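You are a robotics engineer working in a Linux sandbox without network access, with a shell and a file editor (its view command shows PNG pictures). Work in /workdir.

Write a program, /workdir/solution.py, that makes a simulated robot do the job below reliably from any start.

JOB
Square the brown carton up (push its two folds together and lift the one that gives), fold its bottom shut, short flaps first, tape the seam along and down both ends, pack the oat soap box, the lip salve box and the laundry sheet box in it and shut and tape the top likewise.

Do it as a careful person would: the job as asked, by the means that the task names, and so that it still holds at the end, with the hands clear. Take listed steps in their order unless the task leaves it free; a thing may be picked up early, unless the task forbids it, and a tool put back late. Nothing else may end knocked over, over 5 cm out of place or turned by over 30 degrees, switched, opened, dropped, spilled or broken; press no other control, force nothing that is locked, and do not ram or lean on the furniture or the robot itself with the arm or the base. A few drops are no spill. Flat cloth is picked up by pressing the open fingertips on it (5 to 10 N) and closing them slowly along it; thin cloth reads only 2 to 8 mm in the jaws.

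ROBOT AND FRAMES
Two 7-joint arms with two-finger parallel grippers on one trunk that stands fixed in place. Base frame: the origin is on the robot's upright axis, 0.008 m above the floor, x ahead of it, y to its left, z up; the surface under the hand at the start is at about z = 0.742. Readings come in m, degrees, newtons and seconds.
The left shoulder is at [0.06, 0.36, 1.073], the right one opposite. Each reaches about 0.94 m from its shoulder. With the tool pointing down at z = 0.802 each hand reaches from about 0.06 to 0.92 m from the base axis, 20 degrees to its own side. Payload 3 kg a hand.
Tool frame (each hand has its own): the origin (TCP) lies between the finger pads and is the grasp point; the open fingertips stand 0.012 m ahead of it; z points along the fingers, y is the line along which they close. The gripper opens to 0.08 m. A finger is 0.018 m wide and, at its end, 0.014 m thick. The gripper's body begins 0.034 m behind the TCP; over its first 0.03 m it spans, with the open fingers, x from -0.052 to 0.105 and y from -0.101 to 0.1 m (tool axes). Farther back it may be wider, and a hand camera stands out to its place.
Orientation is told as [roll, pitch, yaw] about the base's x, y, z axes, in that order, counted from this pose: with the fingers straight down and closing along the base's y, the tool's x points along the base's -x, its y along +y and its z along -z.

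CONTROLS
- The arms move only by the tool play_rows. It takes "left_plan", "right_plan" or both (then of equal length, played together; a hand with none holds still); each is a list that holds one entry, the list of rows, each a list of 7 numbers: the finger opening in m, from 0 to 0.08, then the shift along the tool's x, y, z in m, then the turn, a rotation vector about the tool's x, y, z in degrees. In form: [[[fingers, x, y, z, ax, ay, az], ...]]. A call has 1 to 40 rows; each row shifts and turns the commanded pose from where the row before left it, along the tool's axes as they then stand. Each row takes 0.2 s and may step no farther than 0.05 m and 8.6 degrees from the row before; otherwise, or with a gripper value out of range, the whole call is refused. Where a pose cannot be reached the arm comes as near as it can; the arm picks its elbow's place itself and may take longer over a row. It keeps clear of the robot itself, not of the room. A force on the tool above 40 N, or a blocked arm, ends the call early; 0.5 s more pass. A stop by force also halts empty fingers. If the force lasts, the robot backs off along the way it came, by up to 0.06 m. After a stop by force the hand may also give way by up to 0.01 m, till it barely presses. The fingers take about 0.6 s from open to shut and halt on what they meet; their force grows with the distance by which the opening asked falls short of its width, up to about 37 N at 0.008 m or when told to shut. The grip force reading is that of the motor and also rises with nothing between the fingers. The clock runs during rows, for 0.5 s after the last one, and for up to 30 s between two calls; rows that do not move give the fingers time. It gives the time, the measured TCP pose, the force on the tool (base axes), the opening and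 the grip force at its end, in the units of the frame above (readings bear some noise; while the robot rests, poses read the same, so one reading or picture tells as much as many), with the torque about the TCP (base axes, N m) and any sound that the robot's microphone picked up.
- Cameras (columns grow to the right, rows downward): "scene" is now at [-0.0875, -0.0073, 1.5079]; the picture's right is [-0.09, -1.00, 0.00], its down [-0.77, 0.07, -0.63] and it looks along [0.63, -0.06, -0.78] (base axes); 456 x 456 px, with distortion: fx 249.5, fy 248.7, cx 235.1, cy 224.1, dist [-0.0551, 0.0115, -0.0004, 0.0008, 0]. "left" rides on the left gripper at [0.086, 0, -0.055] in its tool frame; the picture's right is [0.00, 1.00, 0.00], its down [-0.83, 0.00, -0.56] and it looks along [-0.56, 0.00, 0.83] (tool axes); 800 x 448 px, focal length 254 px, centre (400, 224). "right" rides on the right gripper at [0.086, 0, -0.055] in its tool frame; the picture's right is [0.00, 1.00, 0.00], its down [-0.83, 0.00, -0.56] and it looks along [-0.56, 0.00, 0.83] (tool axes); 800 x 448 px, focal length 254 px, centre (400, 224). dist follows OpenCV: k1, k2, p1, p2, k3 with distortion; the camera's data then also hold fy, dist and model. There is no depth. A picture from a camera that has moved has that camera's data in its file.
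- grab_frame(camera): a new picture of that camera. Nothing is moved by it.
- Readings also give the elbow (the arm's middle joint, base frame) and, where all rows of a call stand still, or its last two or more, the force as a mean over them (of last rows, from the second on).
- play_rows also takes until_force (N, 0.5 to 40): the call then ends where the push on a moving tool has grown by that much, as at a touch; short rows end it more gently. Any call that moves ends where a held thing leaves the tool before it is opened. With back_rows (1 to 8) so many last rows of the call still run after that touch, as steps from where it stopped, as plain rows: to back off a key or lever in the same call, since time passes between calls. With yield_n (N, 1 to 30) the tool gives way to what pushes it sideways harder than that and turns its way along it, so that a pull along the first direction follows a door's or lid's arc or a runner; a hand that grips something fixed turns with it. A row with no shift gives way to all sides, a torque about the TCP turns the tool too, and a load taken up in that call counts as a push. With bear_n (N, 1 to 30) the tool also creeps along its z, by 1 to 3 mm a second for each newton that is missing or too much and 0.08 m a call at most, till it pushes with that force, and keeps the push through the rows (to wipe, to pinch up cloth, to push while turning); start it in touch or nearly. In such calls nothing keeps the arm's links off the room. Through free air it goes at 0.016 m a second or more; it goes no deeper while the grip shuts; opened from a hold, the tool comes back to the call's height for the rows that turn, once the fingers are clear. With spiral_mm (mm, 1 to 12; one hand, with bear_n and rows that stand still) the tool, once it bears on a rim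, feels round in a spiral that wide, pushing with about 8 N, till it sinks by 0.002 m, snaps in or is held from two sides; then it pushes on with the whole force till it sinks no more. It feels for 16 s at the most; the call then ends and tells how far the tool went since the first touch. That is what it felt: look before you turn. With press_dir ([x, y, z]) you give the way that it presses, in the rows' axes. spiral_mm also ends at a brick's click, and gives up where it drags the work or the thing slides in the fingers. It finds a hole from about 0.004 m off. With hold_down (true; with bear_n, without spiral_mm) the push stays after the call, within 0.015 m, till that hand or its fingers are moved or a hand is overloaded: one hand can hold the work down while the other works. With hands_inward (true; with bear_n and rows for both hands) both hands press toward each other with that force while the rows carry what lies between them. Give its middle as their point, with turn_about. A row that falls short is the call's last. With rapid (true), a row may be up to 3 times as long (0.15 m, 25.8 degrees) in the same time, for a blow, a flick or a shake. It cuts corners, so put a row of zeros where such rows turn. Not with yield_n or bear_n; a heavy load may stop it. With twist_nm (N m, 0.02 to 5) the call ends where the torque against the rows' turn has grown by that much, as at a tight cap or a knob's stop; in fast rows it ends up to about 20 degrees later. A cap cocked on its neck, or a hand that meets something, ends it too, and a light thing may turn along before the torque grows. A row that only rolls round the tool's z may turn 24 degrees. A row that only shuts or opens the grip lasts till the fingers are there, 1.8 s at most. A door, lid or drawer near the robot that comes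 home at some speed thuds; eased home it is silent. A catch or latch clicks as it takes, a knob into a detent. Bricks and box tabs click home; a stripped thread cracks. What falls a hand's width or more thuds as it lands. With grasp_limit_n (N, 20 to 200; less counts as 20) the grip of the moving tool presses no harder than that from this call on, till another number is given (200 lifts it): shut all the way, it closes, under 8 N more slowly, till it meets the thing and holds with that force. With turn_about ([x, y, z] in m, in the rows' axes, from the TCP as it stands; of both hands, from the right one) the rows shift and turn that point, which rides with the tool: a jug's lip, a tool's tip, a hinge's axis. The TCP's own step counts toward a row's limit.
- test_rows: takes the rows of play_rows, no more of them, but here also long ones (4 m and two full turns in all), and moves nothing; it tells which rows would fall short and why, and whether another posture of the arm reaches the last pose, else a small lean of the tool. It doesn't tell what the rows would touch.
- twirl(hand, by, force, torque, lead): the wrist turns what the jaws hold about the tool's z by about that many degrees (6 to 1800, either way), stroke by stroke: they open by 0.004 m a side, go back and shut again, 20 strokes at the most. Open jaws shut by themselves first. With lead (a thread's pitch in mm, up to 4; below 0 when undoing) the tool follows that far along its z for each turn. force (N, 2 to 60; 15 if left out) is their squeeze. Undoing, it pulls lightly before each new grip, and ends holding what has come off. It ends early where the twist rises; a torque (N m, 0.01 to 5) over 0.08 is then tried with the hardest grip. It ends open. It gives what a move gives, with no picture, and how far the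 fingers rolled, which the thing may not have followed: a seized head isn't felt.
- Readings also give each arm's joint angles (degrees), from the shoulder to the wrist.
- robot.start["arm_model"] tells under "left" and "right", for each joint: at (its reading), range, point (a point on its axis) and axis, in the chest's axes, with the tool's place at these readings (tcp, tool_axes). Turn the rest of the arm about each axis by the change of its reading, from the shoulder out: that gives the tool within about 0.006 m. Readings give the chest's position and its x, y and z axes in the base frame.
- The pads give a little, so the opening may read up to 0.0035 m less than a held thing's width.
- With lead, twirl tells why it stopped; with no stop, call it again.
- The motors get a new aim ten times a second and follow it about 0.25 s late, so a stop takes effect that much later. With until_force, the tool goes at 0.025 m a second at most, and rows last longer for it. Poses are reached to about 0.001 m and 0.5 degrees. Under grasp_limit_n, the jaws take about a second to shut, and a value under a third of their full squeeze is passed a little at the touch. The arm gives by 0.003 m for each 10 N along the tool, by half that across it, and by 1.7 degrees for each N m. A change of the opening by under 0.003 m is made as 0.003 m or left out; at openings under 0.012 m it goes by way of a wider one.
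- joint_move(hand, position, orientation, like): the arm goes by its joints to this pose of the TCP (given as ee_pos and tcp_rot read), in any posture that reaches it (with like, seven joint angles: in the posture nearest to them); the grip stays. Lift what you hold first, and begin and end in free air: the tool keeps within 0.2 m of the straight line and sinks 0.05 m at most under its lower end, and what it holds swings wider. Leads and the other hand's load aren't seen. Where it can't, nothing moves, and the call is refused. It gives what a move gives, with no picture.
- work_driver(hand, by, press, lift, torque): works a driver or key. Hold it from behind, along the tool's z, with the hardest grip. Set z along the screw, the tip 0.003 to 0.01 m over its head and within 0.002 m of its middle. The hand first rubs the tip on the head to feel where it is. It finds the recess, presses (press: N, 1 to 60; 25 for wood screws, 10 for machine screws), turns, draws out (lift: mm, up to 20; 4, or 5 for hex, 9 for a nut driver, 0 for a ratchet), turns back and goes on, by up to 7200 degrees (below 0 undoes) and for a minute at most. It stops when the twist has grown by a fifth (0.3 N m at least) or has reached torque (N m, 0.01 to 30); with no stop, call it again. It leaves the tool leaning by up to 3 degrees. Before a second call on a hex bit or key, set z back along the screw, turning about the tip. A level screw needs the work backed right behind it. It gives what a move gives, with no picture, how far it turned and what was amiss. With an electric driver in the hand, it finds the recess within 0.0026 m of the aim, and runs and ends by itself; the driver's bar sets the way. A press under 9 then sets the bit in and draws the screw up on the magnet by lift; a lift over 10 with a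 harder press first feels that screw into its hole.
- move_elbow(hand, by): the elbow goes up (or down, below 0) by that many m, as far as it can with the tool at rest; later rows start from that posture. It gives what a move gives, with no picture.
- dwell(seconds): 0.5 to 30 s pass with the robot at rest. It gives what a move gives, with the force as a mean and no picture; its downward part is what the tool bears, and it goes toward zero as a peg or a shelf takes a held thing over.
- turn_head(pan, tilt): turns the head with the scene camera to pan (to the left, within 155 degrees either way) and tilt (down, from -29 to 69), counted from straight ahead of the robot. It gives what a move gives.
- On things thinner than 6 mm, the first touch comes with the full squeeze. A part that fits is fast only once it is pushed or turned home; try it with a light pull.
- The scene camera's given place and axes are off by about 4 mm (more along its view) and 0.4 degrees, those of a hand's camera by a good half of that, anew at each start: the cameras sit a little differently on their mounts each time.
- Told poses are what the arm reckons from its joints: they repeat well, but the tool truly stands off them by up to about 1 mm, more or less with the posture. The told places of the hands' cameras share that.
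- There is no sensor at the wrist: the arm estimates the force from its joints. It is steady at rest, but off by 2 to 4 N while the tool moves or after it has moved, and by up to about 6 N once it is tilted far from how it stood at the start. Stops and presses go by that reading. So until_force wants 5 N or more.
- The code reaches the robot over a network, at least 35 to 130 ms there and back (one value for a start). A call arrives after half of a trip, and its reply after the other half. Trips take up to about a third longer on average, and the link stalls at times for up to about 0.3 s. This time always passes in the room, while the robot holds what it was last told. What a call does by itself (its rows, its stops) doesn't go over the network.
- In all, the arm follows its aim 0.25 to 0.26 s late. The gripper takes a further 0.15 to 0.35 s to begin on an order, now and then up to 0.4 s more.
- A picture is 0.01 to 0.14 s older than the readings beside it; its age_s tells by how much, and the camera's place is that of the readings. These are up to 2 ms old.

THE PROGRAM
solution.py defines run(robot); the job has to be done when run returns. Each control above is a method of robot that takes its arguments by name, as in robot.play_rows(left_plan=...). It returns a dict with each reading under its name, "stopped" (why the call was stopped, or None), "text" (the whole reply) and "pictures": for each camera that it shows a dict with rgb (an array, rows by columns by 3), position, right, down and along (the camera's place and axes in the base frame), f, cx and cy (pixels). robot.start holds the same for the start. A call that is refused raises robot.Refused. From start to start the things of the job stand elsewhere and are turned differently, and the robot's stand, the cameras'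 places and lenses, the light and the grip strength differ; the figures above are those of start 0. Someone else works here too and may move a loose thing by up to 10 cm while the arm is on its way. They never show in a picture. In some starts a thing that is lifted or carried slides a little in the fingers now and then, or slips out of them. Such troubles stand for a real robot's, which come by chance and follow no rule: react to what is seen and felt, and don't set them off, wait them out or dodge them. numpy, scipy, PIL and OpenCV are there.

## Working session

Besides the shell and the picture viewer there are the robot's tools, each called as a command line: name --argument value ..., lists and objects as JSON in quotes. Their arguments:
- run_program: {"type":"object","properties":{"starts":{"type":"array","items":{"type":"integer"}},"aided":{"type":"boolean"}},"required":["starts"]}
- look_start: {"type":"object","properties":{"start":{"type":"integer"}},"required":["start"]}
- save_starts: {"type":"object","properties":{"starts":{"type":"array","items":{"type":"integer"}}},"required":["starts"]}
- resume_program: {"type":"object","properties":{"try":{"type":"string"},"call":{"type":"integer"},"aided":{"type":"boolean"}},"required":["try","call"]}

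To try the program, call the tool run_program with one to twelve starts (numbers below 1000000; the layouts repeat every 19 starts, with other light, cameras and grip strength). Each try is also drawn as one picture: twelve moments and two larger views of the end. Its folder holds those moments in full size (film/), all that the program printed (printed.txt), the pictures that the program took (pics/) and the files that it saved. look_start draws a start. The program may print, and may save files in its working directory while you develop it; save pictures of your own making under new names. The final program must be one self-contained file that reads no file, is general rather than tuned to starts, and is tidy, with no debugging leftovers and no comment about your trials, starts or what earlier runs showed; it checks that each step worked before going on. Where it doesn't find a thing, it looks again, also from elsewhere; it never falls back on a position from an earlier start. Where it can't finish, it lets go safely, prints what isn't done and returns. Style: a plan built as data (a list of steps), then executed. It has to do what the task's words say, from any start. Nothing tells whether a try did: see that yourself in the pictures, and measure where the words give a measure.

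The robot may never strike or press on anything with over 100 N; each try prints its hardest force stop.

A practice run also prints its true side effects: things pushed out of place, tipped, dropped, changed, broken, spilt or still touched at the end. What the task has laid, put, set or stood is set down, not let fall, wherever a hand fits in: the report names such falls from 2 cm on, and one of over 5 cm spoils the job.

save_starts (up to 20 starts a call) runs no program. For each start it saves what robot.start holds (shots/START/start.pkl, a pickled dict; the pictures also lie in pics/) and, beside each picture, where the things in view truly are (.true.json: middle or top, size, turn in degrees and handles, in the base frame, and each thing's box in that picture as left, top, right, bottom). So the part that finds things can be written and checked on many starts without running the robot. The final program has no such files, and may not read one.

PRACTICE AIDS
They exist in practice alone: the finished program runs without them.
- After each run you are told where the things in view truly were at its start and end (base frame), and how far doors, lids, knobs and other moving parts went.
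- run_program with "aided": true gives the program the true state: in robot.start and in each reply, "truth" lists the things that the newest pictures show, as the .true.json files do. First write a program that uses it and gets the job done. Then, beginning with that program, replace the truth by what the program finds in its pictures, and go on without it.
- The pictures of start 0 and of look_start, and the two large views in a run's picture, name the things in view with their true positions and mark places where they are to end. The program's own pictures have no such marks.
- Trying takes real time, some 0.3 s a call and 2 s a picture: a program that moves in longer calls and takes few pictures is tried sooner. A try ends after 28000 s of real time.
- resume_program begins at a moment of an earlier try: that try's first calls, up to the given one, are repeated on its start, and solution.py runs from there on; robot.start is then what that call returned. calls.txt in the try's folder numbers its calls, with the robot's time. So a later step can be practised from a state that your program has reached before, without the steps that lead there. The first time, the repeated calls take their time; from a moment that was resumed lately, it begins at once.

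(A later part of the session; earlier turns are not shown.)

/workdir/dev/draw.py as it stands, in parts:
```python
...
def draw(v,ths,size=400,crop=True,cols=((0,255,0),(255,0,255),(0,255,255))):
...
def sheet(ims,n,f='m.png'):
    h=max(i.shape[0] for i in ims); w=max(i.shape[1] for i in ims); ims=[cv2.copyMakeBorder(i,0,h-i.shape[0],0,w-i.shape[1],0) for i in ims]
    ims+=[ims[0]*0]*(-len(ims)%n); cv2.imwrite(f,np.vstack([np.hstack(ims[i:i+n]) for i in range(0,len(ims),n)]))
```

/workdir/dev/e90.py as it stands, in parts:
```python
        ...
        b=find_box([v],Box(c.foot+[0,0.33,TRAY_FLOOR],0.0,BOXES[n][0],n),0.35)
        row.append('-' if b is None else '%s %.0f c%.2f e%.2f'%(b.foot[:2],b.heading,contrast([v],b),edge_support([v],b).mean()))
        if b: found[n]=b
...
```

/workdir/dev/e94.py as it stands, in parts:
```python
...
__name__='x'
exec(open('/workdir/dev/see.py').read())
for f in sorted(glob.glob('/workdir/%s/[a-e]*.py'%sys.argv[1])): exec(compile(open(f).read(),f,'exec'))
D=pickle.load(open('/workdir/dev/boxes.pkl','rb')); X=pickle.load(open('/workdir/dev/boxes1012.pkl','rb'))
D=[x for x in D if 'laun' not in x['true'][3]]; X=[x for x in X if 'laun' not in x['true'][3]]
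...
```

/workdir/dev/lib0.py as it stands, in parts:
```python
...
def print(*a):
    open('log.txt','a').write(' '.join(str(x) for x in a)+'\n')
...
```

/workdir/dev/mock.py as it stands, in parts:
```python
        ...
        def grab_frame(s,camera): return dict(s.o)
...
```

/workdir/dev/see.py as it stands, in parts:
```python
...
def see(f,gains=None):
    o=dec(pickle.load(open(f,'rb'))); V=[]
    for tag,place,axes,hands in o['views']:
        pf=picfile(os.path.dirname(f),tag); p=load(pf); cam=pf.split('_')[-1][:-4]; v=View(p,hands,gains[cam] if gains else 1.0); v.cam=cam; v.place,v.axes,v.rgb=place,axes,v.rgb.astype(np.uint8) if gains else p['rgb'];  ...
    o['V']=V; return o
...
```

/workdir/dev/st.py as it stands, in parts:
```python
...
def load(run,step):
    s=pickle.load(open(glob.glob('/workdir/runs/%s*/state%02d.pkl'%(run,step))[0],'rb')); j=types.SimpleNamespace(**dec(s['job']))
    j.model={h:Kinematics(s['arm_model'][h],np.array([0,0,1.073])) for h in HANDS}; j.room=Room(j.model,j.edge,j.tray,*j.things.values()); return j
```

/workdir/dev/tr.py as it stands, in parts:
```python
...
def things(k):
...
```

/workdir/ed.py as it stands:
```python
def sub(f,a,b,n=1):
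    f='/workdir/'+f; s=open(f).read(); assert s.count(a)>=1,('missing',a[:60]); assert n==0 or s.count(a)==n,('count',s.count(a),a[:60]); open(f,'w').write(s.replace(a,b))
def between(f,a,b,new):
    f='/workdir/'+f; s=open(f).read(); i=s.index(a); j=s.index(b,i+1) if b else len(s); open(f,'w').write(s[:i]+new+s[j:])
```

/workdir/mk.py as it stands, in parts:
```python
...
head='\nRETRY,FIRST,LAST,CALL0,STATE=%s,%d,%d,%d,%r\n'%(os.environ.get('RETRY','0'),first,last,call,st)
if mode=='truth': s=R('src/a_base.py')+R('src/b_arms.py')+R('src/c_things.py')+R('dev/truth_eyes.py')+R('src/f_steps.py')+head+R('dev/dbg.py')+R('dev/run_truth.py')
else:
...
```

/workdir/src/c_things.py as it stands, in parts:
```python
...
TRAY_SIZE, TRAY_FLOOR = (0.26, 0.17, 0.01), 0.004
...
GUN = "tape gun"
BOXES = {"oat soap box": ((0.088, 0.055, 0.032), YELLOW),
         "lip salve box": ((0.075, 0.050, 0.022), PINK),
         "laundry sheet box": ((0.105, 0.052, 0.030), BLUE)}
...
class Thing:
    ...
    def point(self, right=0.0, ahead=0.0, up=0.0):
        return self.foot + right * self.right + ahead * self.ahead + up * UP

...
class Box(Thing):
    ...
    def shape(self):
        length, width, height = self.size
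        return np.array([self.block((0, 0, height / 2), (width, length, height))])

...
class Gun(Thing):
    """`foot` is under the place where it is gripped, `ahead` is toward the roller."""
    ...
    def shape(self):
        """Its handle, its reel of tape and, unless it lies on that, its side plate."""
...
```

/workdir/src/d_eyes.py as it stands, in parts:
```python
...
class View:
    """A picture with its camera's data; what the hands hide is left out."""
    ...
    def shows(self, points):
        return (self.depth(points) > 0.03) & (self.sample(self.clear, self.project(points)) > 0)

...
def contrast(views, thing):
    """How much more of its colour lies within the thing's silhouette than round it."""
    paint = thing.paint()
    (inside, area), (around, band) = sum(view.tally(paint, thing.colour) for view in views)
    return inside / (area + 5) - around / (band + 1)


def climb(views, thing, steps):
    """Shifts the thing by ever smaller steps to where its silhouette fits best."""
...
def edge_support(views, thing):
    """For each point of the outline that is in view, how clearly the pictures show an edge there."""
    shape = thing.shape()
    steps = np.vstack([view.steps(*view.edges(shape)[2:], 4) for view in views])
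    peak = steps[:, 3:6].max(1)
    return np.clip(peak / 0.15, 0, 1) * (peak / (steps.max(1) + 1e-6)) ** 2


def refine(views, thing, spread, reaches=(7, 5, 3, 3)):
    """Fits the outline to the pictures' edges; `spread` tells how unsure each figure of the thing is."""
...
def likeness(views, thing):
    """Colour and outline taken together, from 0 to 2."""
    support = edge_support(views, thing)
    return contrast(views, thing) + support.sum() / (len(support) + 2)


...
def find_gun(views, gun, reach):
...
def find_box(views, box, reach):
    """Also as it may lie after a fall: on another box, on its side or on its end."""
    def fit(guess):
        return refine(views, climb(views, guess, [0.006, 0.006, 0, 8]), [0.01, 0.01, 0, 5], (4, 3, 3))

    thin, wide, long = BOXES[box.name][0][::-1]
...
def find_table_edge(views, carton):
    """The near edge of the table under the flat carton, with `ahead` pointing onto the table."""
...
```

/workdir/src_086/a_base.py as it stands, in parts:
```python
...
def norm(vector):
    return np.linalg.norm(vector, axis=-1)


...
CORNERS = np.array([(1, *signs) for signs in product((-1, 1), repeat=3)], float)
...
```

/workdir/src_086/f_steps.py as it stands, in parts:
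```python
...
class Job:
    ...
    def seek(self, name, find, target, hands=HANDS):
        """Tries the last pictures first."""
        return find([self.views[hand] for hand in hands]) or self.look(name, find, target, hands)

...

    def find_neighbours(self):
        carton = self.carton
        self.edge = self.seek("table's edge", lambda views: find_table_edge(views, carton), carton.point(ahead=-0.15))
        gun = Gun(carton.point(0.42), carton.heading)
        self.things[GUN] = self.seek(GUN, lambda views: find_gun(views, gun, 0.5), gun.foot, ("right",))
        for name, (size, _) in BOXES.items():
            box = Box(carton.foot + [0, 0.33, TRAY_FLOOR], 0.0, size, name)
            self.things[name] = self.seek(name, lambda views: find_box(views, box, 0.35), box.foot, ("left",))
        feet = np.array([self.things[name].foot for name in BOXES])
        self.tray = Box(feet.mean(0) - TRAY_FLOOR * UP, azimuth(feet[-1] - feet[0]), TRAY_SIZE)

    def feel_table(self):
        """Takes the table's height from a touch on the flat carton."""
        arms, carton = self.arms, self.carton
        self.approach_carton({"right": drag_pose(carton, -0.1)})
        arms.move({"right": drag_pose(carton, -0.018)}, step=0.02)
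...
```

```bash
cd /workdir && cat > dev/e95.py <<'E'
import sys
__name__='x'
exec(open('/workdir/dev/see.py').read())
D=pickle.load(open('/workdir/dev/boxes.pkl','rb'))+pickle.load(open('/workdir/dev/boxes1012.pkl','rb'))
I={(x['f'],x['true'][3]):x for x in D}; out=pickle.load(open('/workdir/dev/e94_src.pkl','rb')); ims=[]
for (label,f,n),e in out.items():
    x=I[f,n]
    if e>0.005 or (np.isnan(e) and x['args'][0]<0.2 and label in('x1','x1.4')):
        k={'1012':1,'x1':1,'x1.4':1.4,'x1.8':1.8}[label]
        p=load(x['f']); p['rgb']=np.minimum(p['rgb']*float(k),255).astype(np.uint8); v=View(p,x['hands'],x['gains']); v.place,v.axes=x['place'],x['axes']
        t=Box(*x['true']); b=find_box([v],Box(*x['guess']),*x['args']); v.rgb=p['rgb']
        print(len(ims),label,f[14:],n[:4],x['args'],'%.3f'%e,b and b.size,b and 'c%.2f e%.2f'%(contrast([v],b),edge_support([v],b).mean()),'true c%.2f e%.2f'%(contrast([v],t),edge_support([v],t).mean()),t.size)
        ims.append(draw(v,[t]+[b]*bool(b),200))
sheet(ims,7)
E
OMP_NUM_THREADS=1 timeout 570 python3 dev/e95.py 2>&1 | grep -v -i "warn\|ret =\|print(" | tail -50
```

```text
0 1012 087_start1012/pics/005_left.png oat  (0.35,) 0.202 (0.088, 0.055, 0.032) c0.31 e0.69 true c0.28 e0.78 (0.088, 0.055, 0.032)
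1 1012 087_start1012/pics/013_left.png oat  (0.35,) 0.201 (0.088, 0.055, 0.032) c0.39 e0.69 true c0.10 e0.70 (0.088, 0.055, 0.032)
2 1012 087_start1012/pics/028_left.png lip  (0.35,) 0.037 (0.075, 0.05, 0.022) c0.37 e0.80 true c0.31 e0.74 (0.075, 0.05, 0.022)
3 1012 087_start1012/pics/470_left.png lip  (0.35,) 0.036 (0.075, 0.05, 0.022) c0.31 e0.84 true c0.44 e0.75 (0.075, 0.05, 0.022)
4 x1 057_start51/pics/005_left.png oat  (0.35,) 0.045 (0.088, 0.055, 0.054) c0.29 e0.85 true c0.01 e0.91 (0.088, 0.055, 0.032)
5 x1 057_start53/pics/388_right.png oat  (0.16,) nan None None true c0.00 enan (0.088, 0.055, 0.032)
6 x1 057_start53/pics/438_left.png oat  (0.07,) nan None None true c0.16 e0.49 (0.088, 0.055, 0.032)
7 x1 057_start53/pics/458_right.png oat  (0.16,) nan None None true c0.00 enan (0.088, 0.055, 0.032)
8 x1 057_start53/pics/503_left.png oat  (0.07,) nan None None true c0.17 e0.50 (0.088, 0.055, 0.032)
9 x1 057_start54/pics/283_left.png oat  (0.07,) nan None None true c0.76 e0.98 (0.088, 0.055, 0.032)
10 x1 057_start54/pics/309_left.png oat  (0.07,) nan None None true c0.75 e0.99 (0.088, 0.055, 0.032)
11 x1 057_start54/pics/331_left.png oat  (0.07,) 0.006 (0.088, 0.055, 0.032) c0.70 e0.97 true c0.69 e0.56 (0.088, 0.055, 0.032)
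12 x1 063_start58/pics/041_left.png oat  (0.35,) 0.006 (0.088, 0.055, 0.032) c0.56 e0.87 true c0.55 e0.69 (0.088, 0.055, 0.032)
13 x1 075_start108/pics/004_left.png oat  (0.35,) 0.025 (0.088, 0.055, 0.032) c0.31 e0.73 true c0.03 e0.97 (0.088, 0.055, 0.032)
14 x1 077_start133/pics/004_left.png lip  (0.35,) 0.417 (0.075, 0.05, 0.022) c0.39 e0.75 true c0.06 e0.83 (0.075, 0.05, 0.022)
15 x1 078_start141/pics/006_left.png lip  (0.35,) 0.005 (0.075, 0.05, 0.022) c0.57 e0.88 true c0.49 e0.87 (0.075, 0.05, 0.022)
16 x1 084_start203/pics/008_left.png oat  (0.35,) 0.019 (0.088, 0.055, 0.032) c0.33 e0.91 true c0.21 e0.98 (0.088, 0.055, 0.032)
17 x1.4 057_start53/pics/438_left.png oat  (0.07,) nan None None true c0.17 e0.51 (0.088, 0.055, 0.032)
18 x1.4 057_start53/pics/458_right.png oat  (0.16,) nan None None true c0.00 enan (0.088, 0.055, 0.032)
19 x1.4 057_start53/pics/503_left.png oat  (0.07,) nan None None true c0.18 e0.51 (0.088, 0.055, 0.032)
20 x1.4 057_start54/pics/283_left.png oat  (0.07,) nan None None true c0.78 e0.97 (0.088, 0.055, 0.032)
21 x1.4 057_start54/pics/309_left.png oat  (0.07,) nan None None true c0.77 e0.99 (0.088, 0.055, 0.032)
22 x1.4 057_start54/pics/331_left.png oat  (0.07,) 0.006 (0.088, 0.055, 0.032) c0.73 e0.97 true c0.70 e0.55 (0.088, 0.055, 0.032)
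23 x1.4 063_start58/pics/041_left.png oat  (0.35,) 0.005 (0.088, 0.055, 0.032) c0.64 e0.85 true c0.56 e0.70 (0.088, 0.055, 0.032)
24 x1.4 077_start130/pics/004_left.png lip  (0.35,) 0.005 (0.075, 0.05, 0.022) c0.35 e0.86 true c0.46 e0.76 (0.075, 0.05, 0.022)
25 x1.4 077_start133/pics/004_left.png lip  (0.35,) 0.417 (0.075, 0.05, 0.022) c0.39 e0.76 true c0.01 e0.62 (0.075, 0.05, 0.022)
26 x1.4 084_start203/pics/008_left.png oat  (0.35,) 0.018 (0.088, 0.055, 0.032) c0.31 e0.89 true c0.18 e0.94 (0.088, 0.055, 0.032)
27 x1.4 086_start210/pics/308_left.png lip  (0.16,) nan None None true c0.18 e0.95 (0.075, 0.05, 0.022)
28 x1.8 063_start52/pics/006_left.png oat  (0.35,) 0.366 (0.088, 0.032, 0.055) c0.53 e0.83 true c0.14 e0.70 (0.088, 0.055, 0.032)
29 x1.8 076_start111/pics/004_left.png oat  (0.35,) 0.162 (0.088, 0.055, 0.032) c0.35 e0.76 true c0.32 e0.81 (0.088, 0.055, 0.032)
30 x1.8 076_start129/pics/004_left.png oat  (0.35,) 0.229 (0.088, 0.055, 0.032) c0.34 e0.70 true c0.26 e0.87 (0.088, 0.055, 0.032)
31 x1.8 077_start111/pics/017_left.png oat  (0.35,) 0.183 (0.088, 0.055, 0.032) c0.37 e0.75 true c0.38 e0.86 (0.088, 0.055, 0.032)
32 x1.8 077_start138/pics/004_left.png oat  (0.35,) 0.202 (0.088, 0.055, 0.032) c0.30 e0.71 true c0.13 e0.77 (0.088, 0.055, 0.032)
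33 x1.8 086_start210/pics/006_left.png oat  (0.35,) 0.175 (0.088, 0.055, 0.032) c0.30 e0.70 true c0.14 e0.74 (0.088, 0.055, 0.032)
```

View /workdir/m.png

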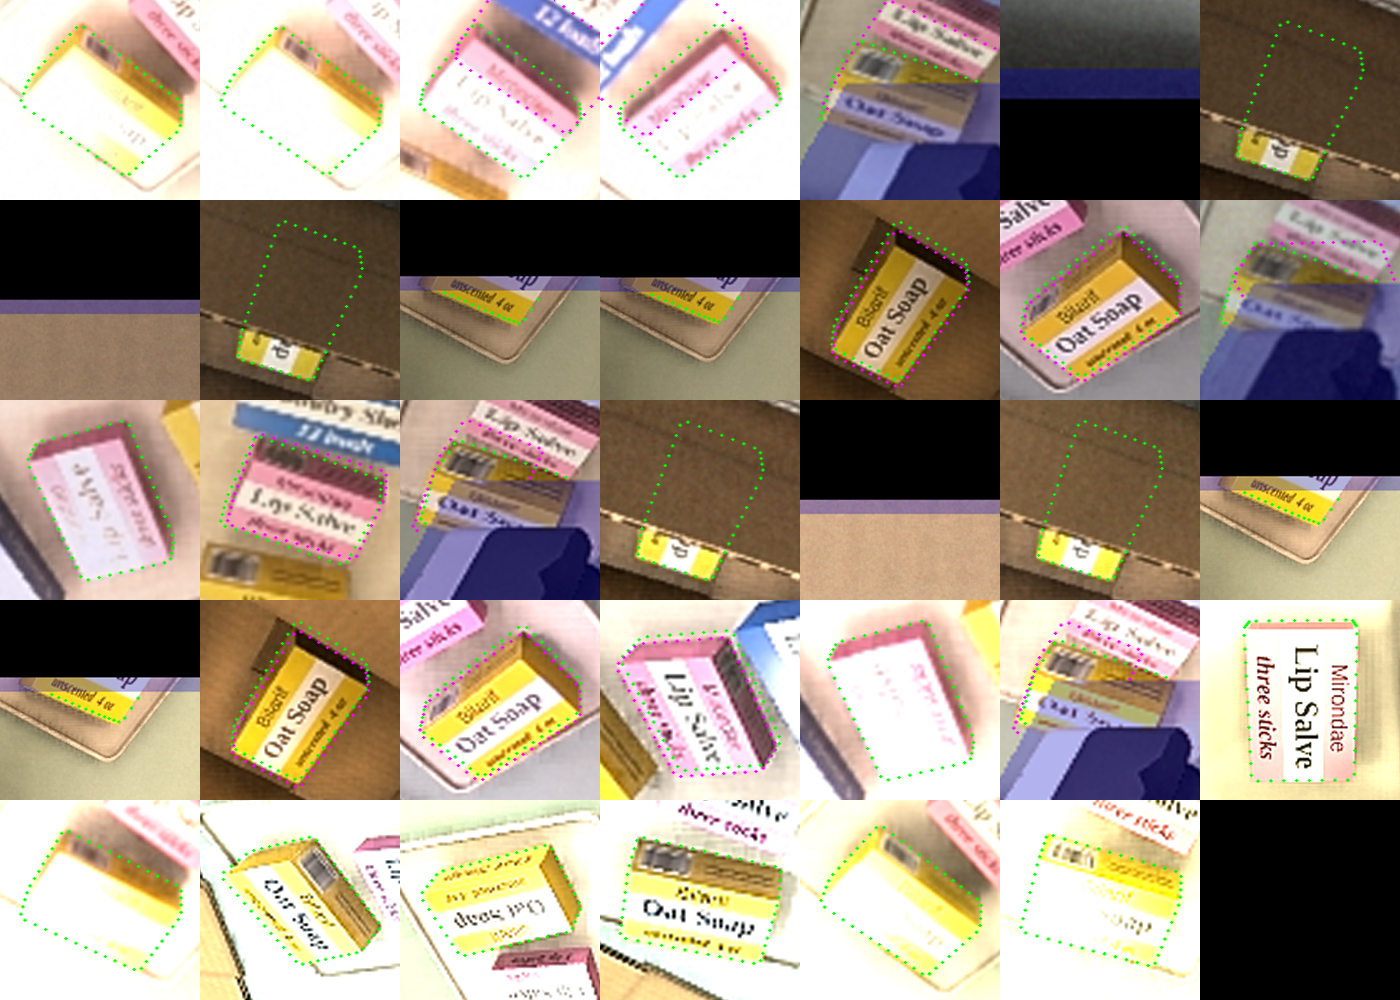

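```bash
cd /workdir && cat > dev/e96.py <<'E'
import sys
__name__='x'
exec(open('/workdir/dev/see.py').read())
D=pickle.load(open('/workdir/dev/boxes.pkl','rb')); X=pickle.load(open('/workdir/dev/boxes1012.pkl','rb'))
part=int(sys.argv[1]); out=[]
for label,data,k in (('1012',X,1.0),('x1',D,1.0),('x1.4',D[1::3],1.4),('x1.8',D[2::5],1.8)):
    for x in data[part::2]:
        p=load(x['f']); p['rgb']=np.minimum(p['rgb']*k,255).astype(np.uint8); v=View(p,x['hands'],x['gains']); v.place,v.axes=x['place'],x['axes']
        t=Box(*x['true']); b=find_box([v],Box(*x['guess']),*x['args'])
        if b is not None:
            s=edge_support([v],b); out.append((label,x['f'],t.name,x['args'][0],norm((b.foot-t.foot)[:2]),contrast([v],b),s.mean(),len(s),v.shows((CORNERS@b.shape())).mean(),b.size==t.size))
pickle.dump(out,open('/workdir/dev/e96_%d.pkl'%part,'wb'))
E
(OMP_NUM_THREADS=1 python3 dev/e96.py 0 > o1.txt 2>&1 &) ; OMP_NUM_THREADS=1 python3 dev/e96.py 1 > o2.txt 2>&1; while pgrep -f "python3 dev/e96.py 0$" >/dev/null; do sleep 3; done; cat o1.txt o2.txt; python3 - <<'E'
import pickle,numpy as np
O=sum((pickle.load(open('/workdir/dev/e96_%d.pkl'%p,'rb')) for p in (0,1)),[])
for label in ('1012','x1','x1.4','x1.8'):
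    for far in (0,1):
        r=np.array([o[4:] for o in O if o[0]==label and (o[3]>0.2)==far],float)
        if len(r):
            g=r[r[:,0]<0.012]; print(label,'far' if far else 'near',len(g),'e<.75,.78,.8,.85',[(g[:,2]<t).sum().item() for t in (.75,.78,.8,.85)],'shown<1,.7',(g[:,4]<1).sum(),(g[:,4]<.7).sum(),'wrong form',(g[:,5]==0).sum())
for o in O:
    if o[4]>=0.012: print(o[0],o[1][14:],o[2][:4],np.round(o[3:],2))
E
```

```text
Traceback (most recent call last):
  File "<stdin>", line 2, in <module>
  File "<stdin>", line 2, in <genexpr>
FileNotFoundError: [Errno 2] No such file or directory: '/workdir/dev/e96_0.pkl'
```

```bash
cd /workdir && for i in $(seq 100); do [ -f dev/e96_0.pkl ] && break; sleep 3; done; cat o1.txt o2.txt; cat > dev/e97.py <<'E'
import pickle,numpy as np
O=sum((pickle.load(open('/workdir/dev/e96_%d.pkl'%p,'rb')) for p in (0,1)),[])
for label in ('1012','x1','x1.4','x1.8'):
    for far in (0,1):
        r=np.array([o[4:] for o in O if o[0]==label and (o[3]>0.2)==far],float)
        if len(r):
            g=r[r[:,0]<0.012]; print(label,'far' if far else 'near',len(g),'e<.75,.78,.8,.85',[(g[:,2]<t).sum().item() for t in (.75,.78,.8,.85)],'shown<1,.7',(g[:,4]<1).sum(),(g[:,4]<.7).sum(),'wrong form',(g[:,5]==0).sum())
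np.set_printoptions(suppress=True)
for o in O:
    if o[4]>=0.012: print(o[0],o[1][14:],o[2][:4],np.round(o[3:],2))
E
python3 dev/e97.py
```

```text
1012 far 32 e<.75,.78,.8,.85 [0, 2, 3, 5] shown<1,.7 5 0 wrong form 0
x1 near 268 e<.75,.78,.8,.85 [1, 4, 8, 11] shown<1,.7 2 0 wrong form 0
x1 far 234 e<.75,.78,.8,.85 [3, 7, 10, 33] shown<1,.7 1 0 wrong form 0
x1.4 near 86 e<.75,.78,.8,.85 [0, 1, 3, 5] shown<1,.7 1 0 wrong form 0
x1.4 far 75 e<.75,.78,.8,.85 [3, 4, 8, 18] shown<1,.7 0 0 wrong form 0
x1.8 near 51 e<.75,.78,.8,.85 [2, 3, 4, 5] shown<1,.7 0 0 wrong form 0
x1.8 far 23 e<.75,.78,.8,.85 [3, 3, 3, 9] shown<1,.7 0 0 wrong form 0
1012 087_start1012/pics/470_left.png lip  [ 0.35  0.04  0.31  0.84 48.    1.    1.  ]
x1 075_start108/pics/004_left.png oat  [ 0.35  0.02  0.31  0.73 25.    0.5   1.  ]
x1 077_start133/pics/004_left.png lip  [ 0.35  0.42  0.39  0.75 26.    0.5   1.  ]
x1.4 071_start61/pics/297_left.png lip  [ 0.16  0.04  0.33  0.77 48.    1.    1.  ]
x1.4 084_start203/pics/008_left.png oat  [ 0.35  0.02  0.31  0.89 30.    0.62  1.  ]
x1.8 077_start111/pics/017_left.png oat  [ 0.35  0.18  0.37  0.75 44.    0.88  1.  ]
1012 087_start1012/pics/005_left.png oat  [ 0.35  0.2   0.31  0.69 48.    1.    1.  ]
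1012 087_start1012/pics/013_left.png oat  [ 0.35  0.2   0.39  0.69 48.    1.    1.  ]
1012 087_start1012/pics/028_left.png lip  [ 0.35  0.04  0.37  0.8  48.    1.    1.  ]
x1 057_start51/pics/005_left.png oat  [ 0.35  0.04  0.29  0.85 30.    0.62  0.  ]
x1 084_start203/pics/008_left.png oat  [ 0.35  0.02  0.33  0.91 30.    0.62  1.  ]
x1.4 077_start133/pics/004_left.png lip  [ 0.35  0.42  0.39  0.76 26.    0.5   1.  ]
x1.8 057_start52/pics/006_left.png oat  [ 0.35  0.36  0.51  0.85 48.    1.    0.  ]
x1.8 086_start210/pics/021_left.png laun [ 0.35  0.02  0.29  0.8  42.    1.    1.  ]
```

```bash
cd /workdir && python3 - <<'E'
import pickle,numpy as np
O=sum((pickle.load(open('/workdir/dev/e96_%d.pkl'%p,'rb')) for p in (0,1)),[])
np.set_printoptions(suppress=True)
L=lambda o:o[5]+o[6]*o[7]/(o[7]+2)
for o in sorted(O,key=L):
    if L(o)<1.22: print('%.2f'%L(o),'BAD' if o[4]>0.012 else '   ',o[0],o[1][14:],o[2][:4],np.round(o[3:],2))
E
```

```text
0.97 BAD 1012 087_start1012/pics/005_left.png oat  [ 0.35  0.2   0.31  0.69 48.    1.    1.  ]
0.99 BAD x1 075_start108/pics/004_left.png oat  [ 0.35  0.02  0.31  0.73 25.    0.5   1.  ]
1.04     x1.4 071_start61/pics/005_left.png lip  [ 0.35  0.    0.35  0.73 48.    1.    1.  ]
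1.05     x1.8 057_start50/pics/633_left.png lip  [ 0.16  0.    0.33  0.74 48.    1.    1.  ]
1.06 BAD x1.8 086_start210/pics/021_left.png laun [ 0.35  0.02  0.29  0.8  42.    1.    1.  ]
1.06 BAD 1012 087_start1012/pics/013_left.png oat  [ 0.35  0.2   0.39  0.69 48.    1.    1.  ]
1.07 BAD x1.4 071_start61/pics/297_left.png lip  [ 0.16  0.04  0.33  0.77 48.    1.    1.  ]
1.08     x1.4 063_start53/pics/017_left.png laun [ 0.35  0.    0.3   0.81 42.    1.    1.  ]
1.09 BAD x1 057_start51/pics/005_left.png oat  [ 0.35  0.04  0.29  0.85 30.    0.62  0.  ]
1.09 BAD x1 077_start133/pics/004_left.png lip  [ 0.35  0.42  0.39  0.75 26.    0.5   1.  ]
1.09 BAD x1.8 077_start111/pics/017_left.png oat  [ 0.35  0.18  0.37  0.75 44.    0.88  1.  ]
1.09     x1.8 071_start59/pics/314_right.png lip  [ 0.16  0.    0.37  0.74 48.    1.    1.  ]
1.09 BAD x1.4 077_start133/pics/004_left.png lip  [ 0.35  0.42  0.39  0.76 26.    0.5   1.  ]
1.09     x1.8 086_start216/pics/007_left.png oat  [ 0.35  0.    0.31  0.82 48.    1.    1.  ]
1.09     x1.4 075_start112/pics/016_left.png lip  [ 0.35  0.    0.4   0.72 48.    1.    1.  ]
1.10     x1 084_start205/pics/034_left.png laun [ 0.35  0.    0.34  0.8  42.    1.    1.  ]
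1.10     x1.4 078_start141/pics/006_left.png oat  [ 0.35  0.    0.32  0.81 48.    1.    1.  ]
1.10     x1 076_start108/pics/017_left.png oat  [ 0.35  0.    0.28  0.86 48.    1.    1.  ]
1.11     x1.4 071_start64/pics/004_left.png oat  [ 0.35  0.    0.35  0.79 48.    1.    1.  ]
1.11 BAD 1012 087_start1012/pics/470_left.png lip  [ 0.35  0.04  0.31  0.84 48.    1.    1.  ]
1.12     x1 078_start143/pics/008_left.png lip  [ 0.35  0.    0.39  0.76 48.    1.    1.  ]
1.13     x1 075_start105/pics/004_left.png lip  [ 0.35  0.    0.35  0.81 48.    1.    1.  ]
1.13     x1.4 086_start214/pics/008_left.png oat  [ 0.35  0.    0.29  0.88 48.    1.    1.  ]
1.14     x1 071_start62/pics/006_left.png oat  [ 0.35  0.    0.29  0.88 48.    1.    1.  ]
1.14     x1.4 057_start53/pics/017_left.png lip  [ 0.35  0.    0.38  0.79 48.    1.    1.  ]
1.14     x1 084_start200/pics/006_left.png oat  [ 0.35  0.    0.29  0.88 48.    1.    1.  ]
1.14     1012 087_start1012/pics/470_left.png laun [ 0.35  0.    0.32  0.86 42.    1.    1.  ]
1.14 BAD 1012 087_start1012/pics/028_left.png lip  [ 0.35  0.04  0.37  0.8  48.    1.    1.  ]
1.14 BAD x1.4 084_start203/pics/008_left.png oat  [ 0.35  0.02  0.31  0.89 30.    0.62  1.  ]
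1.14     x1 057_start53/pics/017_left.png laun [ 0.35  0.    0.36  0.82 42.    1.    1.  ]
1.14     x1 086_start216/pics/007_left.png oat  [ 0.35  0.    0.35  0.83 48.    1.    1.  ]
1.15     1012 087_start1012/pics/019_left.png lip  [ 0.35  0.    0.33  0.85 48.    1.    1.  ]
1.15     x1 063_start53/pics/017_left.png laun [ 0.35  0.    0.37  0.82 42.    1.    1.  ]
1.17     x1.8 071_start65/pics/005_left.png oat  [ 0.35  0.    0.39  0.81 46.    1.    1.  ]
1.17     x1 057_start52/pics/022_left.png laun [ 0.35  0.    0.49  0.71 42.    1.    1.  ]
1.18     1012 087_start1012/pics/028_left.png laun [ 0.35  0.    0.44  0.77 42.    1.    1.  ]
1.18 BAD x1 084_start203/pics/008_left.png oat  [ 0.35  0.02  0.33  0.91 30.    0.62  1.  ]
1.19     x1 078_start141/pics/006_left.png oat  [ 0.35  0.    0.36  0.87 48.    1.    1.  ]
1.19     1012 087_start1012/pics/020_left.png lip  [ 0.35  0.    0.36  0.87 48.    1.    1.  ]
1.21     1012 087_start1012/pics/474_left.png laun [ 0.35  0.    0.36  0.89 42.    1.    1.  ]
1.21     x1.4 086_start210/pics/019_left.png oat  [ 0.35  0.    0.48  0.76 48.    1.    1.  ]
1.21     x1.4 057_start56/pics/004_left.png lip  [ 0.35  0.    0.29  0.96 48.    1.    1.  ]
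1.21     x1 086_start213/pics/019_left.png laun [ 0.35  0.    0.3   0.96 42.    1.    1.  ]
1.21     x1.8 084_start201/pics/020_left.png oat  [ 0.35  0.    0.54  0.7  48.    1.    1.  ]
1.21     x1.8 076_start120/pics/017_left.png laun [ 0.35  0.    0.3   0.96 42.    1.    1.  ]
1.22     x1 084_start200/pics/006_left.png lip  [ 0.35  0.    0.4   0.85 48.    1.    1.  ]
```

```bash
cd /workdir && python3 - <<'E'
from ed import *
sub('src/d_eyes.py','''        return refine(views, climb(views, guess, [0.006, 0.006, 0, 8]), [0.01, 0.01, 0, 5], (4, 3, 3))
''','''        seen = refine(views, climb(views, guess, [0.006, 0.006, 0, 8]), [0.01, 0.01, 0, 5], (4, 3, 3))
        return seen if likeness(views, seen) > 1.12 else None
''')
between('src/f_steps.py','    def find_neighbours(self):','        feet = np.array','''    def find_neighbours(self):
        carton, beside = self.carton, self.carton.foot + [0, 0.33, TRAY_FLOOR]

        def all_boxes(views):
            """Keeps each box that it sees: glare may hide one from this side, and another from the next."""
            for name, (size, _) in BOXES.items():
                if name not in self.things and (box := find_box(views, Box(beside, 0.0, size, name), 0.35)):
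                    self.things[name] = box
            return BOXES.keys() <= self.things.keys()

        self.edge = self.seek("table's edge", lambda views: find_table_edge(views, carton), carton.point(ahead=-0.15))
        gun = Gun(carton.point(0.42), carton.heading)
        self.things[GUN] = self.seek(GUN, lambda views: find_gun(views, gun, 0.5), gun.foot, ("right",))
        self.seek("whole set of boxes", all_boxes, beside, ("left",))
''')
E
grep -n "class Room" -A32 src/e_plan.py; grep -n "boxes" src/e_plan.py; sed -n 128,185p runs/087_start1012/calls.txt | tr '\n' ';'; python3 mont.py m.png 2 0.9 runs/087_start1012/pics/{186_left,187_right,205_left,206_right,211_left,212_right,226_left,227_right}.png
```

```text
23:class Room:
24-    """Tells the margins of moves: to the things on the table, to its edge and to the ends of the arms' reach."""
25-
26-    def __init__(self, models, edge, tray, gun, *boxes):
27-        self.models, self.edge, self.gun, self.boxes = models, edge, gun, boxes
28-        shoulders = [[shoulder, *np.diag([0.13, 0.13, 0.3])] for shoulder in SHOULDER.values()]
29-        self.things = np.vstack([shoulders, gun.nose(), *(thing.shape() for thing in (tray, gun, *boxes))])
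30-        self.points = outline_points(self.things)
31-
32-    def gap(self, shape):
33-        corners = CORNERS @ shape
34-        inside = WORK_DEPTH - (corners - self.edge.foot) @ (self.edge.ahead - 0.45 * UP)
35-        return min(inside.min(), outside(shape, self.points), outside(self.things, corners))
36-
37-    def footing(self, carton, overhang=0.02, needed=0.01):
38-        bulk = carton.bulk()
39-        behind = ((CORNERS @ bulk - self.edge.foot) @ self.edge.ahead).min()
40-        return ENOUGH * min(self.gap(bulk), behind + overhang) / needed
41-
42-    def margins(self, moves):
43-        """A move is a path for one hand, or for both in step."""
44-        for move in moves:
45-            yield ENOUGH * min(self.gap(hand_shape(pose)) for path in move.values() for pose in path) / 0.006
46-        for move in moves:
47-            postures = {}
48-            for hand, path in move.items():
49-                postures[hand], margin = self.models[hand].follow(path)
50-                yield margin
51-            if len(move) == 2:
52-                yield ENOUGH * arm_gap(self.models, postures) / 0.03
53-
54-
55-def headroom(thing, carton):
26:    def __init__(self, models, edge, tray, gun, *boxes):
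27:        self.models, self.edge, self.gun, self.boxes = models, edge, gun, boxes
29:        self.things = np.vstack([shoulders, gun.nose(), *(thing.shape() for thing in (tray, gun, *boxes))])
108:    """The boxes go one on the other, since the hand fits into the carton only in its middle."""
132:    """For the first of the boxes that are left; it is a lesser matter if the flaps hang over the others."""
133:    spread, (box, *later) = replace(carton, flaps=SPREAD), room.boxes
128 175.4 s play_rows;129 175.4 s grab_frame;130 175.5 s grab_frame;131 178.6 s play_rows;132 180.5 s play_rows;133 183.4 s play_rows;134 187.0 s joint_move;135 189.0 s joint_move;136 189.0 s grab_frame;137 189.1 s grab_frame;138 191.7 s joint_move;139 195.3 s joint_move;140 197.1 s play_rows;141 197.2 s grab_frame;142 197.2 s grab_frame;143 200.3 s play_rows;144 202.4 s play_rows;145 204.6 s play_rows;146 208.3 s joint_move;147 210.5 s joint_move;148 210.6 s grab_frame;149 210.6 s grab_frame;150 211.8 s joint_move;151 212.6 s joint_move;152 212.6 s grab_frame;153 212.7 s grab_frame;154 214.7 s joint_move;155 219.6 s joint_move;156 221.2 s play_rows;157 221.3 s grab_frame;158 221.3 s grab_frame;159 223.3 s play_rows;160 225.4 s play_rows;161 226.2 s play_rows;162 228.6 s play_rows;163 229.5 s play_rows;164 230.6 s play_rows;165 239.3 s play_rows;166 246.5 s play_rows;167 250.1 s dwell;168 254.2 s play_rows;169 256.2 s play_rows;170 261.2 s joint_move;171 263.3 s joint_move;172 264.5 s play_rows;173 264.6 s grab_frame;174 264.6 s grab_frame;175 267.2 s joint_move;176 269.9 s joint_move;177 271.4 s play_rows;178 271.5 s grab_frame;179 271.6 s grab_frame;180 273.9 s play_rows;181 278.3 s play_rows;182 279.4 s play_rows;183 280.8 s play_rows;184 281.9 s play_rows;185 283.6 s joint_move;
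```

View /workdir/m.png

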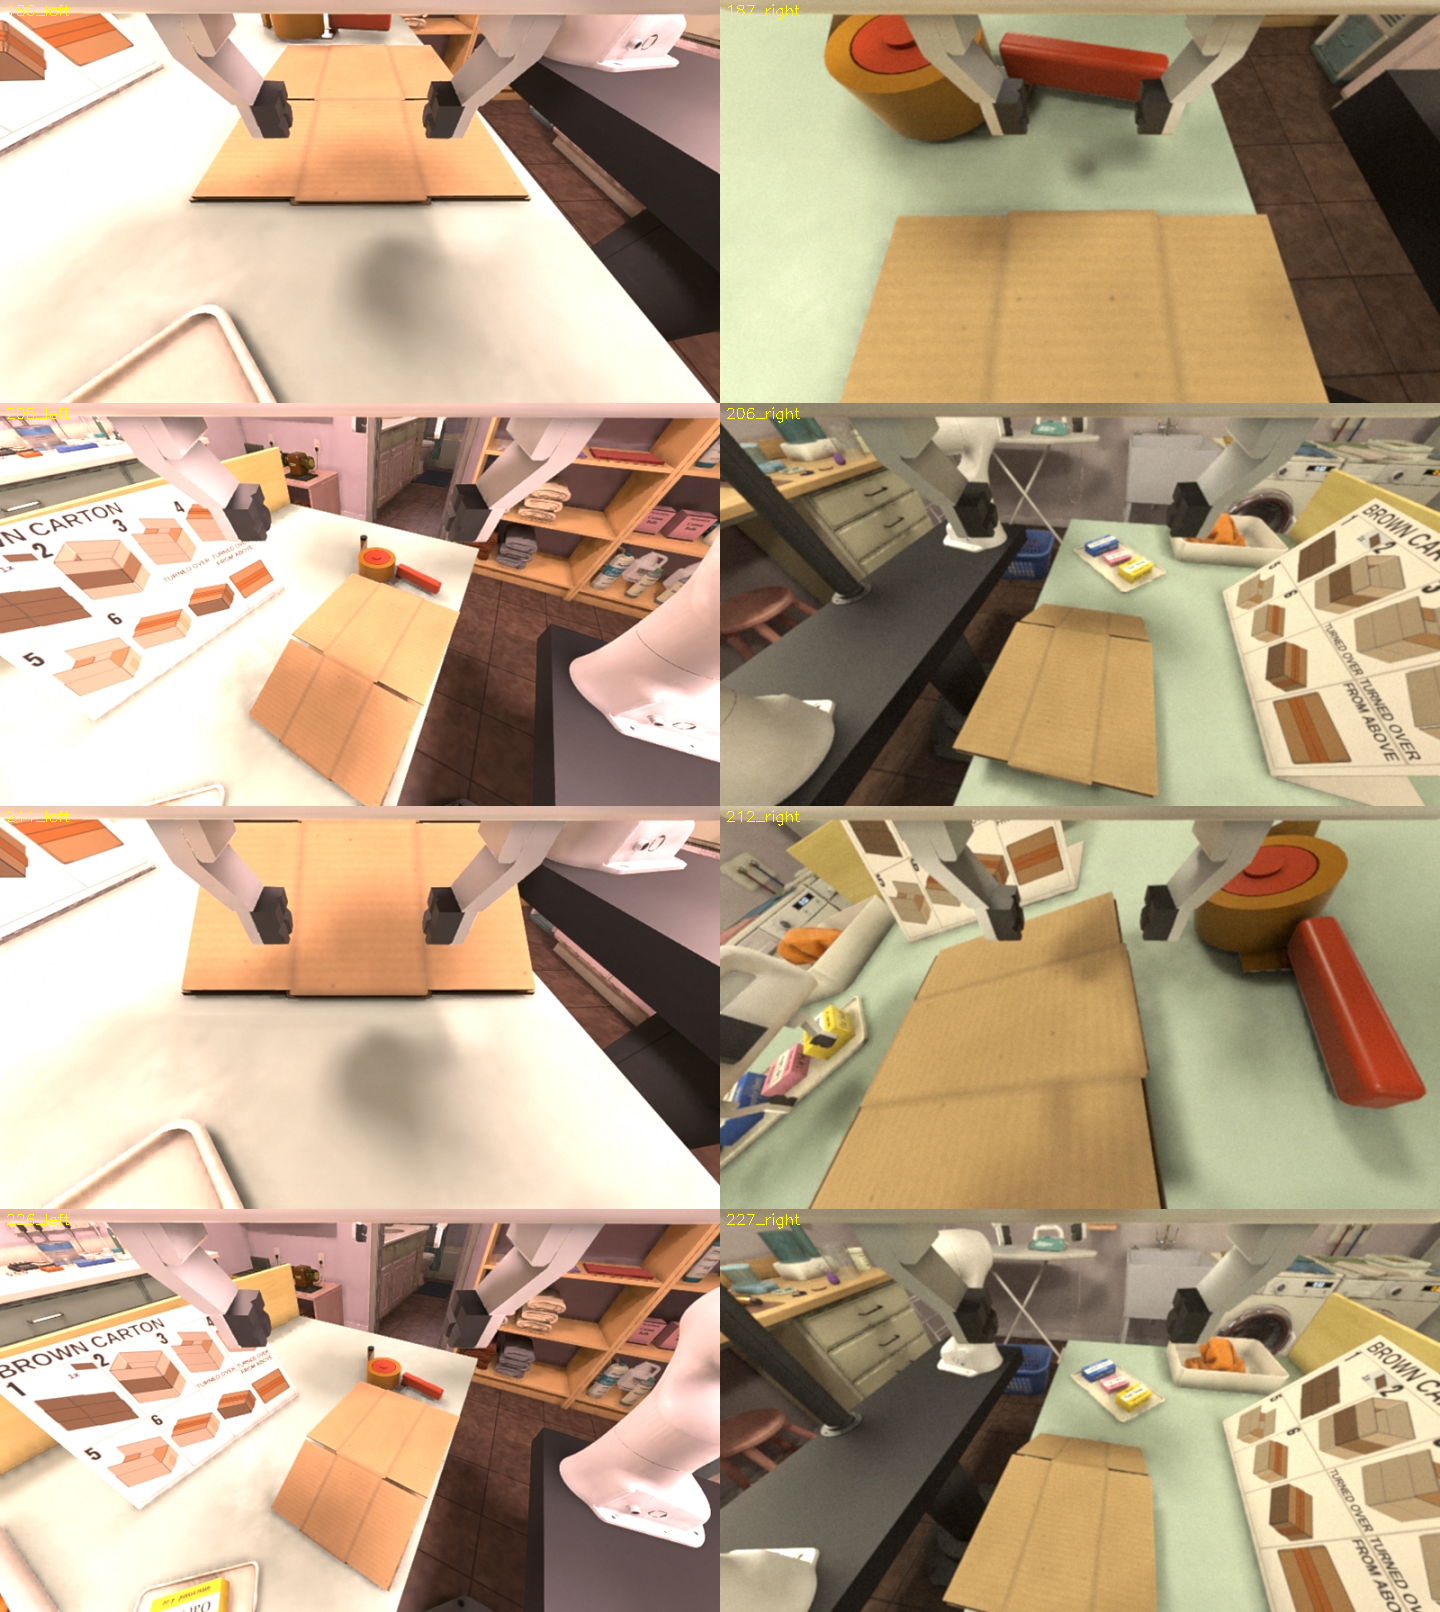

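```bash
cd /workdir && python3 - <<'E'
from ed import *
between('src/f_steps.py','    def find_neighbours(self):','        self.tray = Box(','''    def find_neighbours(self):
        carton, boxes = self.carton, dict.fromkeys(BOXES)
        gun, beside = Gun(carton.point(0.42), carton.heading), carton.foot + [0, 0.33, TRAY_FLOOR]

        def find_boxes(views):
            """Keeps each box that it sees: glare may hide one from this side, and another from the next."""
            for name, (size, _) in BOXES.items():
                boxes[name] = boxes[name] or find_box(views, Box(beside, 0.0, size, name), 0.35)
            return all(boxes.values())

        self.edge = self.seek("table's edge", lambda views: find_table_edge(views, carton), carton.point(ahead=-0.15))
        self.things[GUN] = self.seek(GUN, lambda views: find_gun(views, gun, 0.5), gun.foot, ("right",))
        self.seek("whole set of boxes", find_boxes, beside, ("left",))
        self.things.update(boxes)
        feet = np.array([box.foot for box in boxes.values()])
''')
E
cat > solution.py <<'E'
def run(robot):
    print(robot.start["text"])
    for c in ("left","right","scene"): robot.grab_frame(camera=c)
E
```

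```text
(no output)
```

resume_program --try "087_start1012" --call 181

```text
start 1012: the program ran to its end; ended at 279 s after 3 calls; force stops 1, the hardest at 40 N; side effects: care carton right is still touched; care carton left is still touched; picture: runs/088_start1012/film.png
truly, at the start (base frame, m): brown carton middle [0.559, -0.047, 0.759], turned -98.0 degrees; oat soap box middle [0.609, 0.208, 0.778], turned 47.0 degrees; brown carton inside top [0.515, -0.041, 0.836], turned -98.0 degrees; lip salve box middle [0.551, 0.269, 0.773], turned 38.0 degrees; laundry sheet box middle [0.496, 0.328, 0.777], turned 45.0 degrees; toiletries tray middle [0.554, 0.266, 0.763], turned 43.0 degrees; brown carton front top flap middle [0.647, -0.06, 0.759], turned to 0.0 degrees (shut 90.0, open 0.0); brown carton left top flap middle [0.648, -0.024, 0.766], turned to 0.0 degrees (shut 90.0, open 0.0); brown carton back top flap middle [0.625, -0.208, 0.769], turned to 0.0 degrees (shut 90.0, open 0.0); brown carton left wall middle [0.564, -0.012, 0.766], turned to 2.0 degrees (shut 90.0, open 0.0); brown carton back wall middle [0.537, -0.195, 0.769], turned to 178.0 degrees (shut 90.0, open 0.0); brown carton front bottom flap middle [0.471, -0.034, 0.759], turned to 0.0 degrees (shut 90.0, open 0.0); brown carton left bottom flap middle [0.48, 0.0, 0.766], turned to 0.0 degrees (shut 90.0, open 0.0); brown carton back bottom flap middle [0.45, -0.183, 0.769], turned to 0.0 degrees (shut 90.0, open 0.0); carton leaflet middle [0.923, -0.048, 0.89], turned -95.0 degrees; red tape gun middle [0.587, -0.444, 0.787], turned -13.0 degrees
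truly, at the end (base frame, m): brown carton middle [0.503, -0.077, 0.76], turned -91.0 degrees; oat soap box middle [0.609, 0.208, 0.778], turned 47.0 degrees; lip salve box middle [0.551, 0.269, 0.773], turned 38.0 degrees; laundry sheet box middle [0.496, 0.328, 0.777], turned 45.0 degrees; brown carton left wall middle [0.504, -0.002, 0.828], turned to 60.6 degrees (shut 90.0, open 0.0); brown carton right wall middle [0.501, -0.226, 0.826], turned to 60.6 degrees (shut 90.0, open 0.0); brown carton back wall middle [0.502, -0.15, 0.894], turned to 119.4 degrees (shut 90.0, open 0.0); brown carton left bottom flap middle [0.419, -0.001, 0.828], turned to 0.1 degrees (shut 90.0, open 0.0); brown carton left top flap middle [0.589, -0.003, 0.828], turned to 0.1 degrees (shut 90.0, open 0.0); brown carton right bottom flap middle [0.416, -0.224, 0.826], turned to 0.0 degrees (shut 90.0, open 0.0); brown carton right top flap middle [0.586, -0.227, 0.826], turned to 0.0 degrees (shut 90.0, open 0.0); brown carton back bottom flap middle [0.413, -0.149, 0.894], turned to 0.0 degrees (shut 90.0, open 0.0); brown carton back top flap middle [0.591, -0.152, 0.894], turned to 0.0 degrees (shut 90.0, open 0.0); brown carton front bottom flap middle [0.414, -0.076, 0.76], turned to 0.0 degrees (shut 90.0, open 0.0); brown carton front top flap middle [0.592, -0.078, 0.76], turned to 0.0 degrees (shut 90.0, open 0.0); toiletries tray middle [0.554, 0.266, 0.763], turned 43.0 degrees
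truly, parts that move: brown carton front top flap turns from 90 (shut) to 0 (open) degrees: 0 at the start, 0 to 0 on the way, 0 at the end; brown carton left top flap turns from 90 (shut) to 0 (open) degrees: 0 at the start, 0 to 0.1 on the way, 0.1 at the end; brown carton back top flap turns from 90 (shut) to 0 (open) degrees: 0 at the start, 0 to 0 on the way, 0 at the end; brown carton left wall turns from 90 (shut) to 0 (open) degrees: 2 at the start, 2 to 83.5 on the way, 60.6 at the end; brown carton back wall turns from 90 (shut) to 0 (open) degrees: 178 at the start, 96.6 to 178 on the way, 119.4 at the end; brown carton front bottom flap turns from 90 (shut) to 0 (open) degrees: 0 at the start, 0 to 0.1 on the way, 0 at the end; brown carton left bottom flap turns from 90 (shut) to 0 (open) degrees: 0 at the start, 0 to 0.1 on the way, 0.1 at the end; brown carton back bottom flap turns from 90 (shut) to 0 (open) degrees: 0 at the start, 0 to 0 on the way, 0 at the end
time: 278.3
left_ee_pos: [0.504, 0.0329, 0.7993]
left_tcp_rot: [0.3, -10.0, -91.1]
left_wrist_force: [-1.6, 3.2, 2.2]
left_ft_torque: [-0.16, -0.13, 0.01]
left_width: 0.06
left_finger_force: 0.2
left_joint angles: [36.7, 27.1, 0.3, 129.0, 24.1, 19.3, -76.6]
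left_elbow: [0.2341, 0.23, 1.3171]
right_ee_pos: [0.5006, -0.2375, 0.9001]
right_tcp_rot: [20.5, 0.0, -0.8]
right_wrist_force: [0.7, -0.9, -1.2]
right_ft_torque: [-0.17, 0.32, 0.12]
right_width: 0.0551
right_finger_force: 0.2
right_joint angles: [5.1, 1.8, 7.4, 146.3, 38.2, 33.0, -19.3]
right_elbow: [0.15, -0.3409, 1.3859]
left joints allow a turn about the tool's z of: [190.0, -220.0]
right joints allow a turn about the tool's z of: [130.0, -190.0]
chest position: [0.0001, -0.0, 1.073]
chest axes: [[1.0, 0.0, -0.0001], [0.0, 1.0, 0.0], [0.0001, 0.0, 1.0]]
head pan, tilt: [11.3, 48.7]
stops so far: 1, the hardest at 40 N
stopped in row 19 (right hand): the force on the tool passed its limit at 40 N (the readings are from after the stop); the commanded pose is now the measured one
```

```bash
cd /workdir && cp final_087.py solution.py && cat lg.sh; grep -n "STEP 4\|step 4\|square" runs/086_start214/log.txt | head -3; ./lg.sh 086_start214 50 66 | cut -c1-220
```

```text
#!/bin/bash
# lg.sh run first last
D=$(ls -d runs/${1}* | tail -1); [ -d runs/$1 ] && D=runs/$1
awk -v a=${2:-0} -v b=${3:-9999} '/^ [0-9]/{c=$1} /^   SEE/{c=$2} c>=a&&c<=b' $D/log.txt | { [ -n "$Q" ] && cat || sed 's/ q [-0-9,]*//g'; } | sed 's/the force on the tool//; s/heard: //; s/^ *//' | cut -c1-200
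56:STEP 4 square the carton up call 49 t92
50 t94 | l 511,63,1028 F 2,0,-2 w79.9
51 t97 | r 528,-300,1028 F 2,-0,-1 w79.9
52 t99 | l 512,62,831 F 2,-1,-2 w59.9 | r 527,-300,910 F 2,-1,-0 w55.1
SEE 54 carton r0 true (517,-72,758) 2.3 lyi c31.2 f0,0,0,0 err 0,0,-0/0.1 c-0 f0,0,0,0 q0.90,0.79
55 t102 | l 511,62,772 F 3,-0,-1 w59.9 | r 527,-300,850 F 3,-1,-2 w55.1
56 t108 | l 512,53,821 F 2,-2,-4 w59.9 | r 522,-170,916 F -1,-6,14 w57.7
57 t112 | l 505,202,1020 F 2,-2,-3 w59.9 | r 522,-169,916 F 2,-4,11 w57.3
58 t117 | r 517,-76,876 F 2,0,2 w55.1
59 t127
60 t132 | r 522,-187,918 F 1,-2,-1 w55.1
61 t133 | l 506,202,1028 F 3,-2,-4 w59.9 | r 522,-188,1029 F 3,-2,-3 w55.1
62 t136 | r 541,-207,1167 F 2,0,-1 w55.1
63 t139 | l 450,42,1167 F 2,-0,-2 w59.9
64 t140 | l 450,42,1167 F 2,-1,-2 w79.9 | r 541,-207,1167 F 2,1,-2 w79.9
SEE 66 carton r0.25 true (518,-69,758) 2.3 lyi c89.8 f0,0,0,0 err NONE 
SEE 66 carton r0.25 true (518,-69,758) 2.3 lyi c89.8 f0,0,0,0 err NONE 
SEE 66 carton r0.25 true (518,-69,758) 2.3 lyi c89.8 f0,0,0,0 err 1,1,-0/0.1 c-0 f0,0,0,0 q0.80,0.98
SEE 66 carton r0.25 true (518,-69,758) 2.3 lyi c89.8 f0,0,0,0 err 1,1,-0/0.1 c-0 f0,0,0,0 q0.80,0.98
STEP 5 stand the carton bottom up call 66 t140
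CHOSE (582,-131,758) 70.0 inv c90.0 f0,0,0,0 m19#10 0s
```

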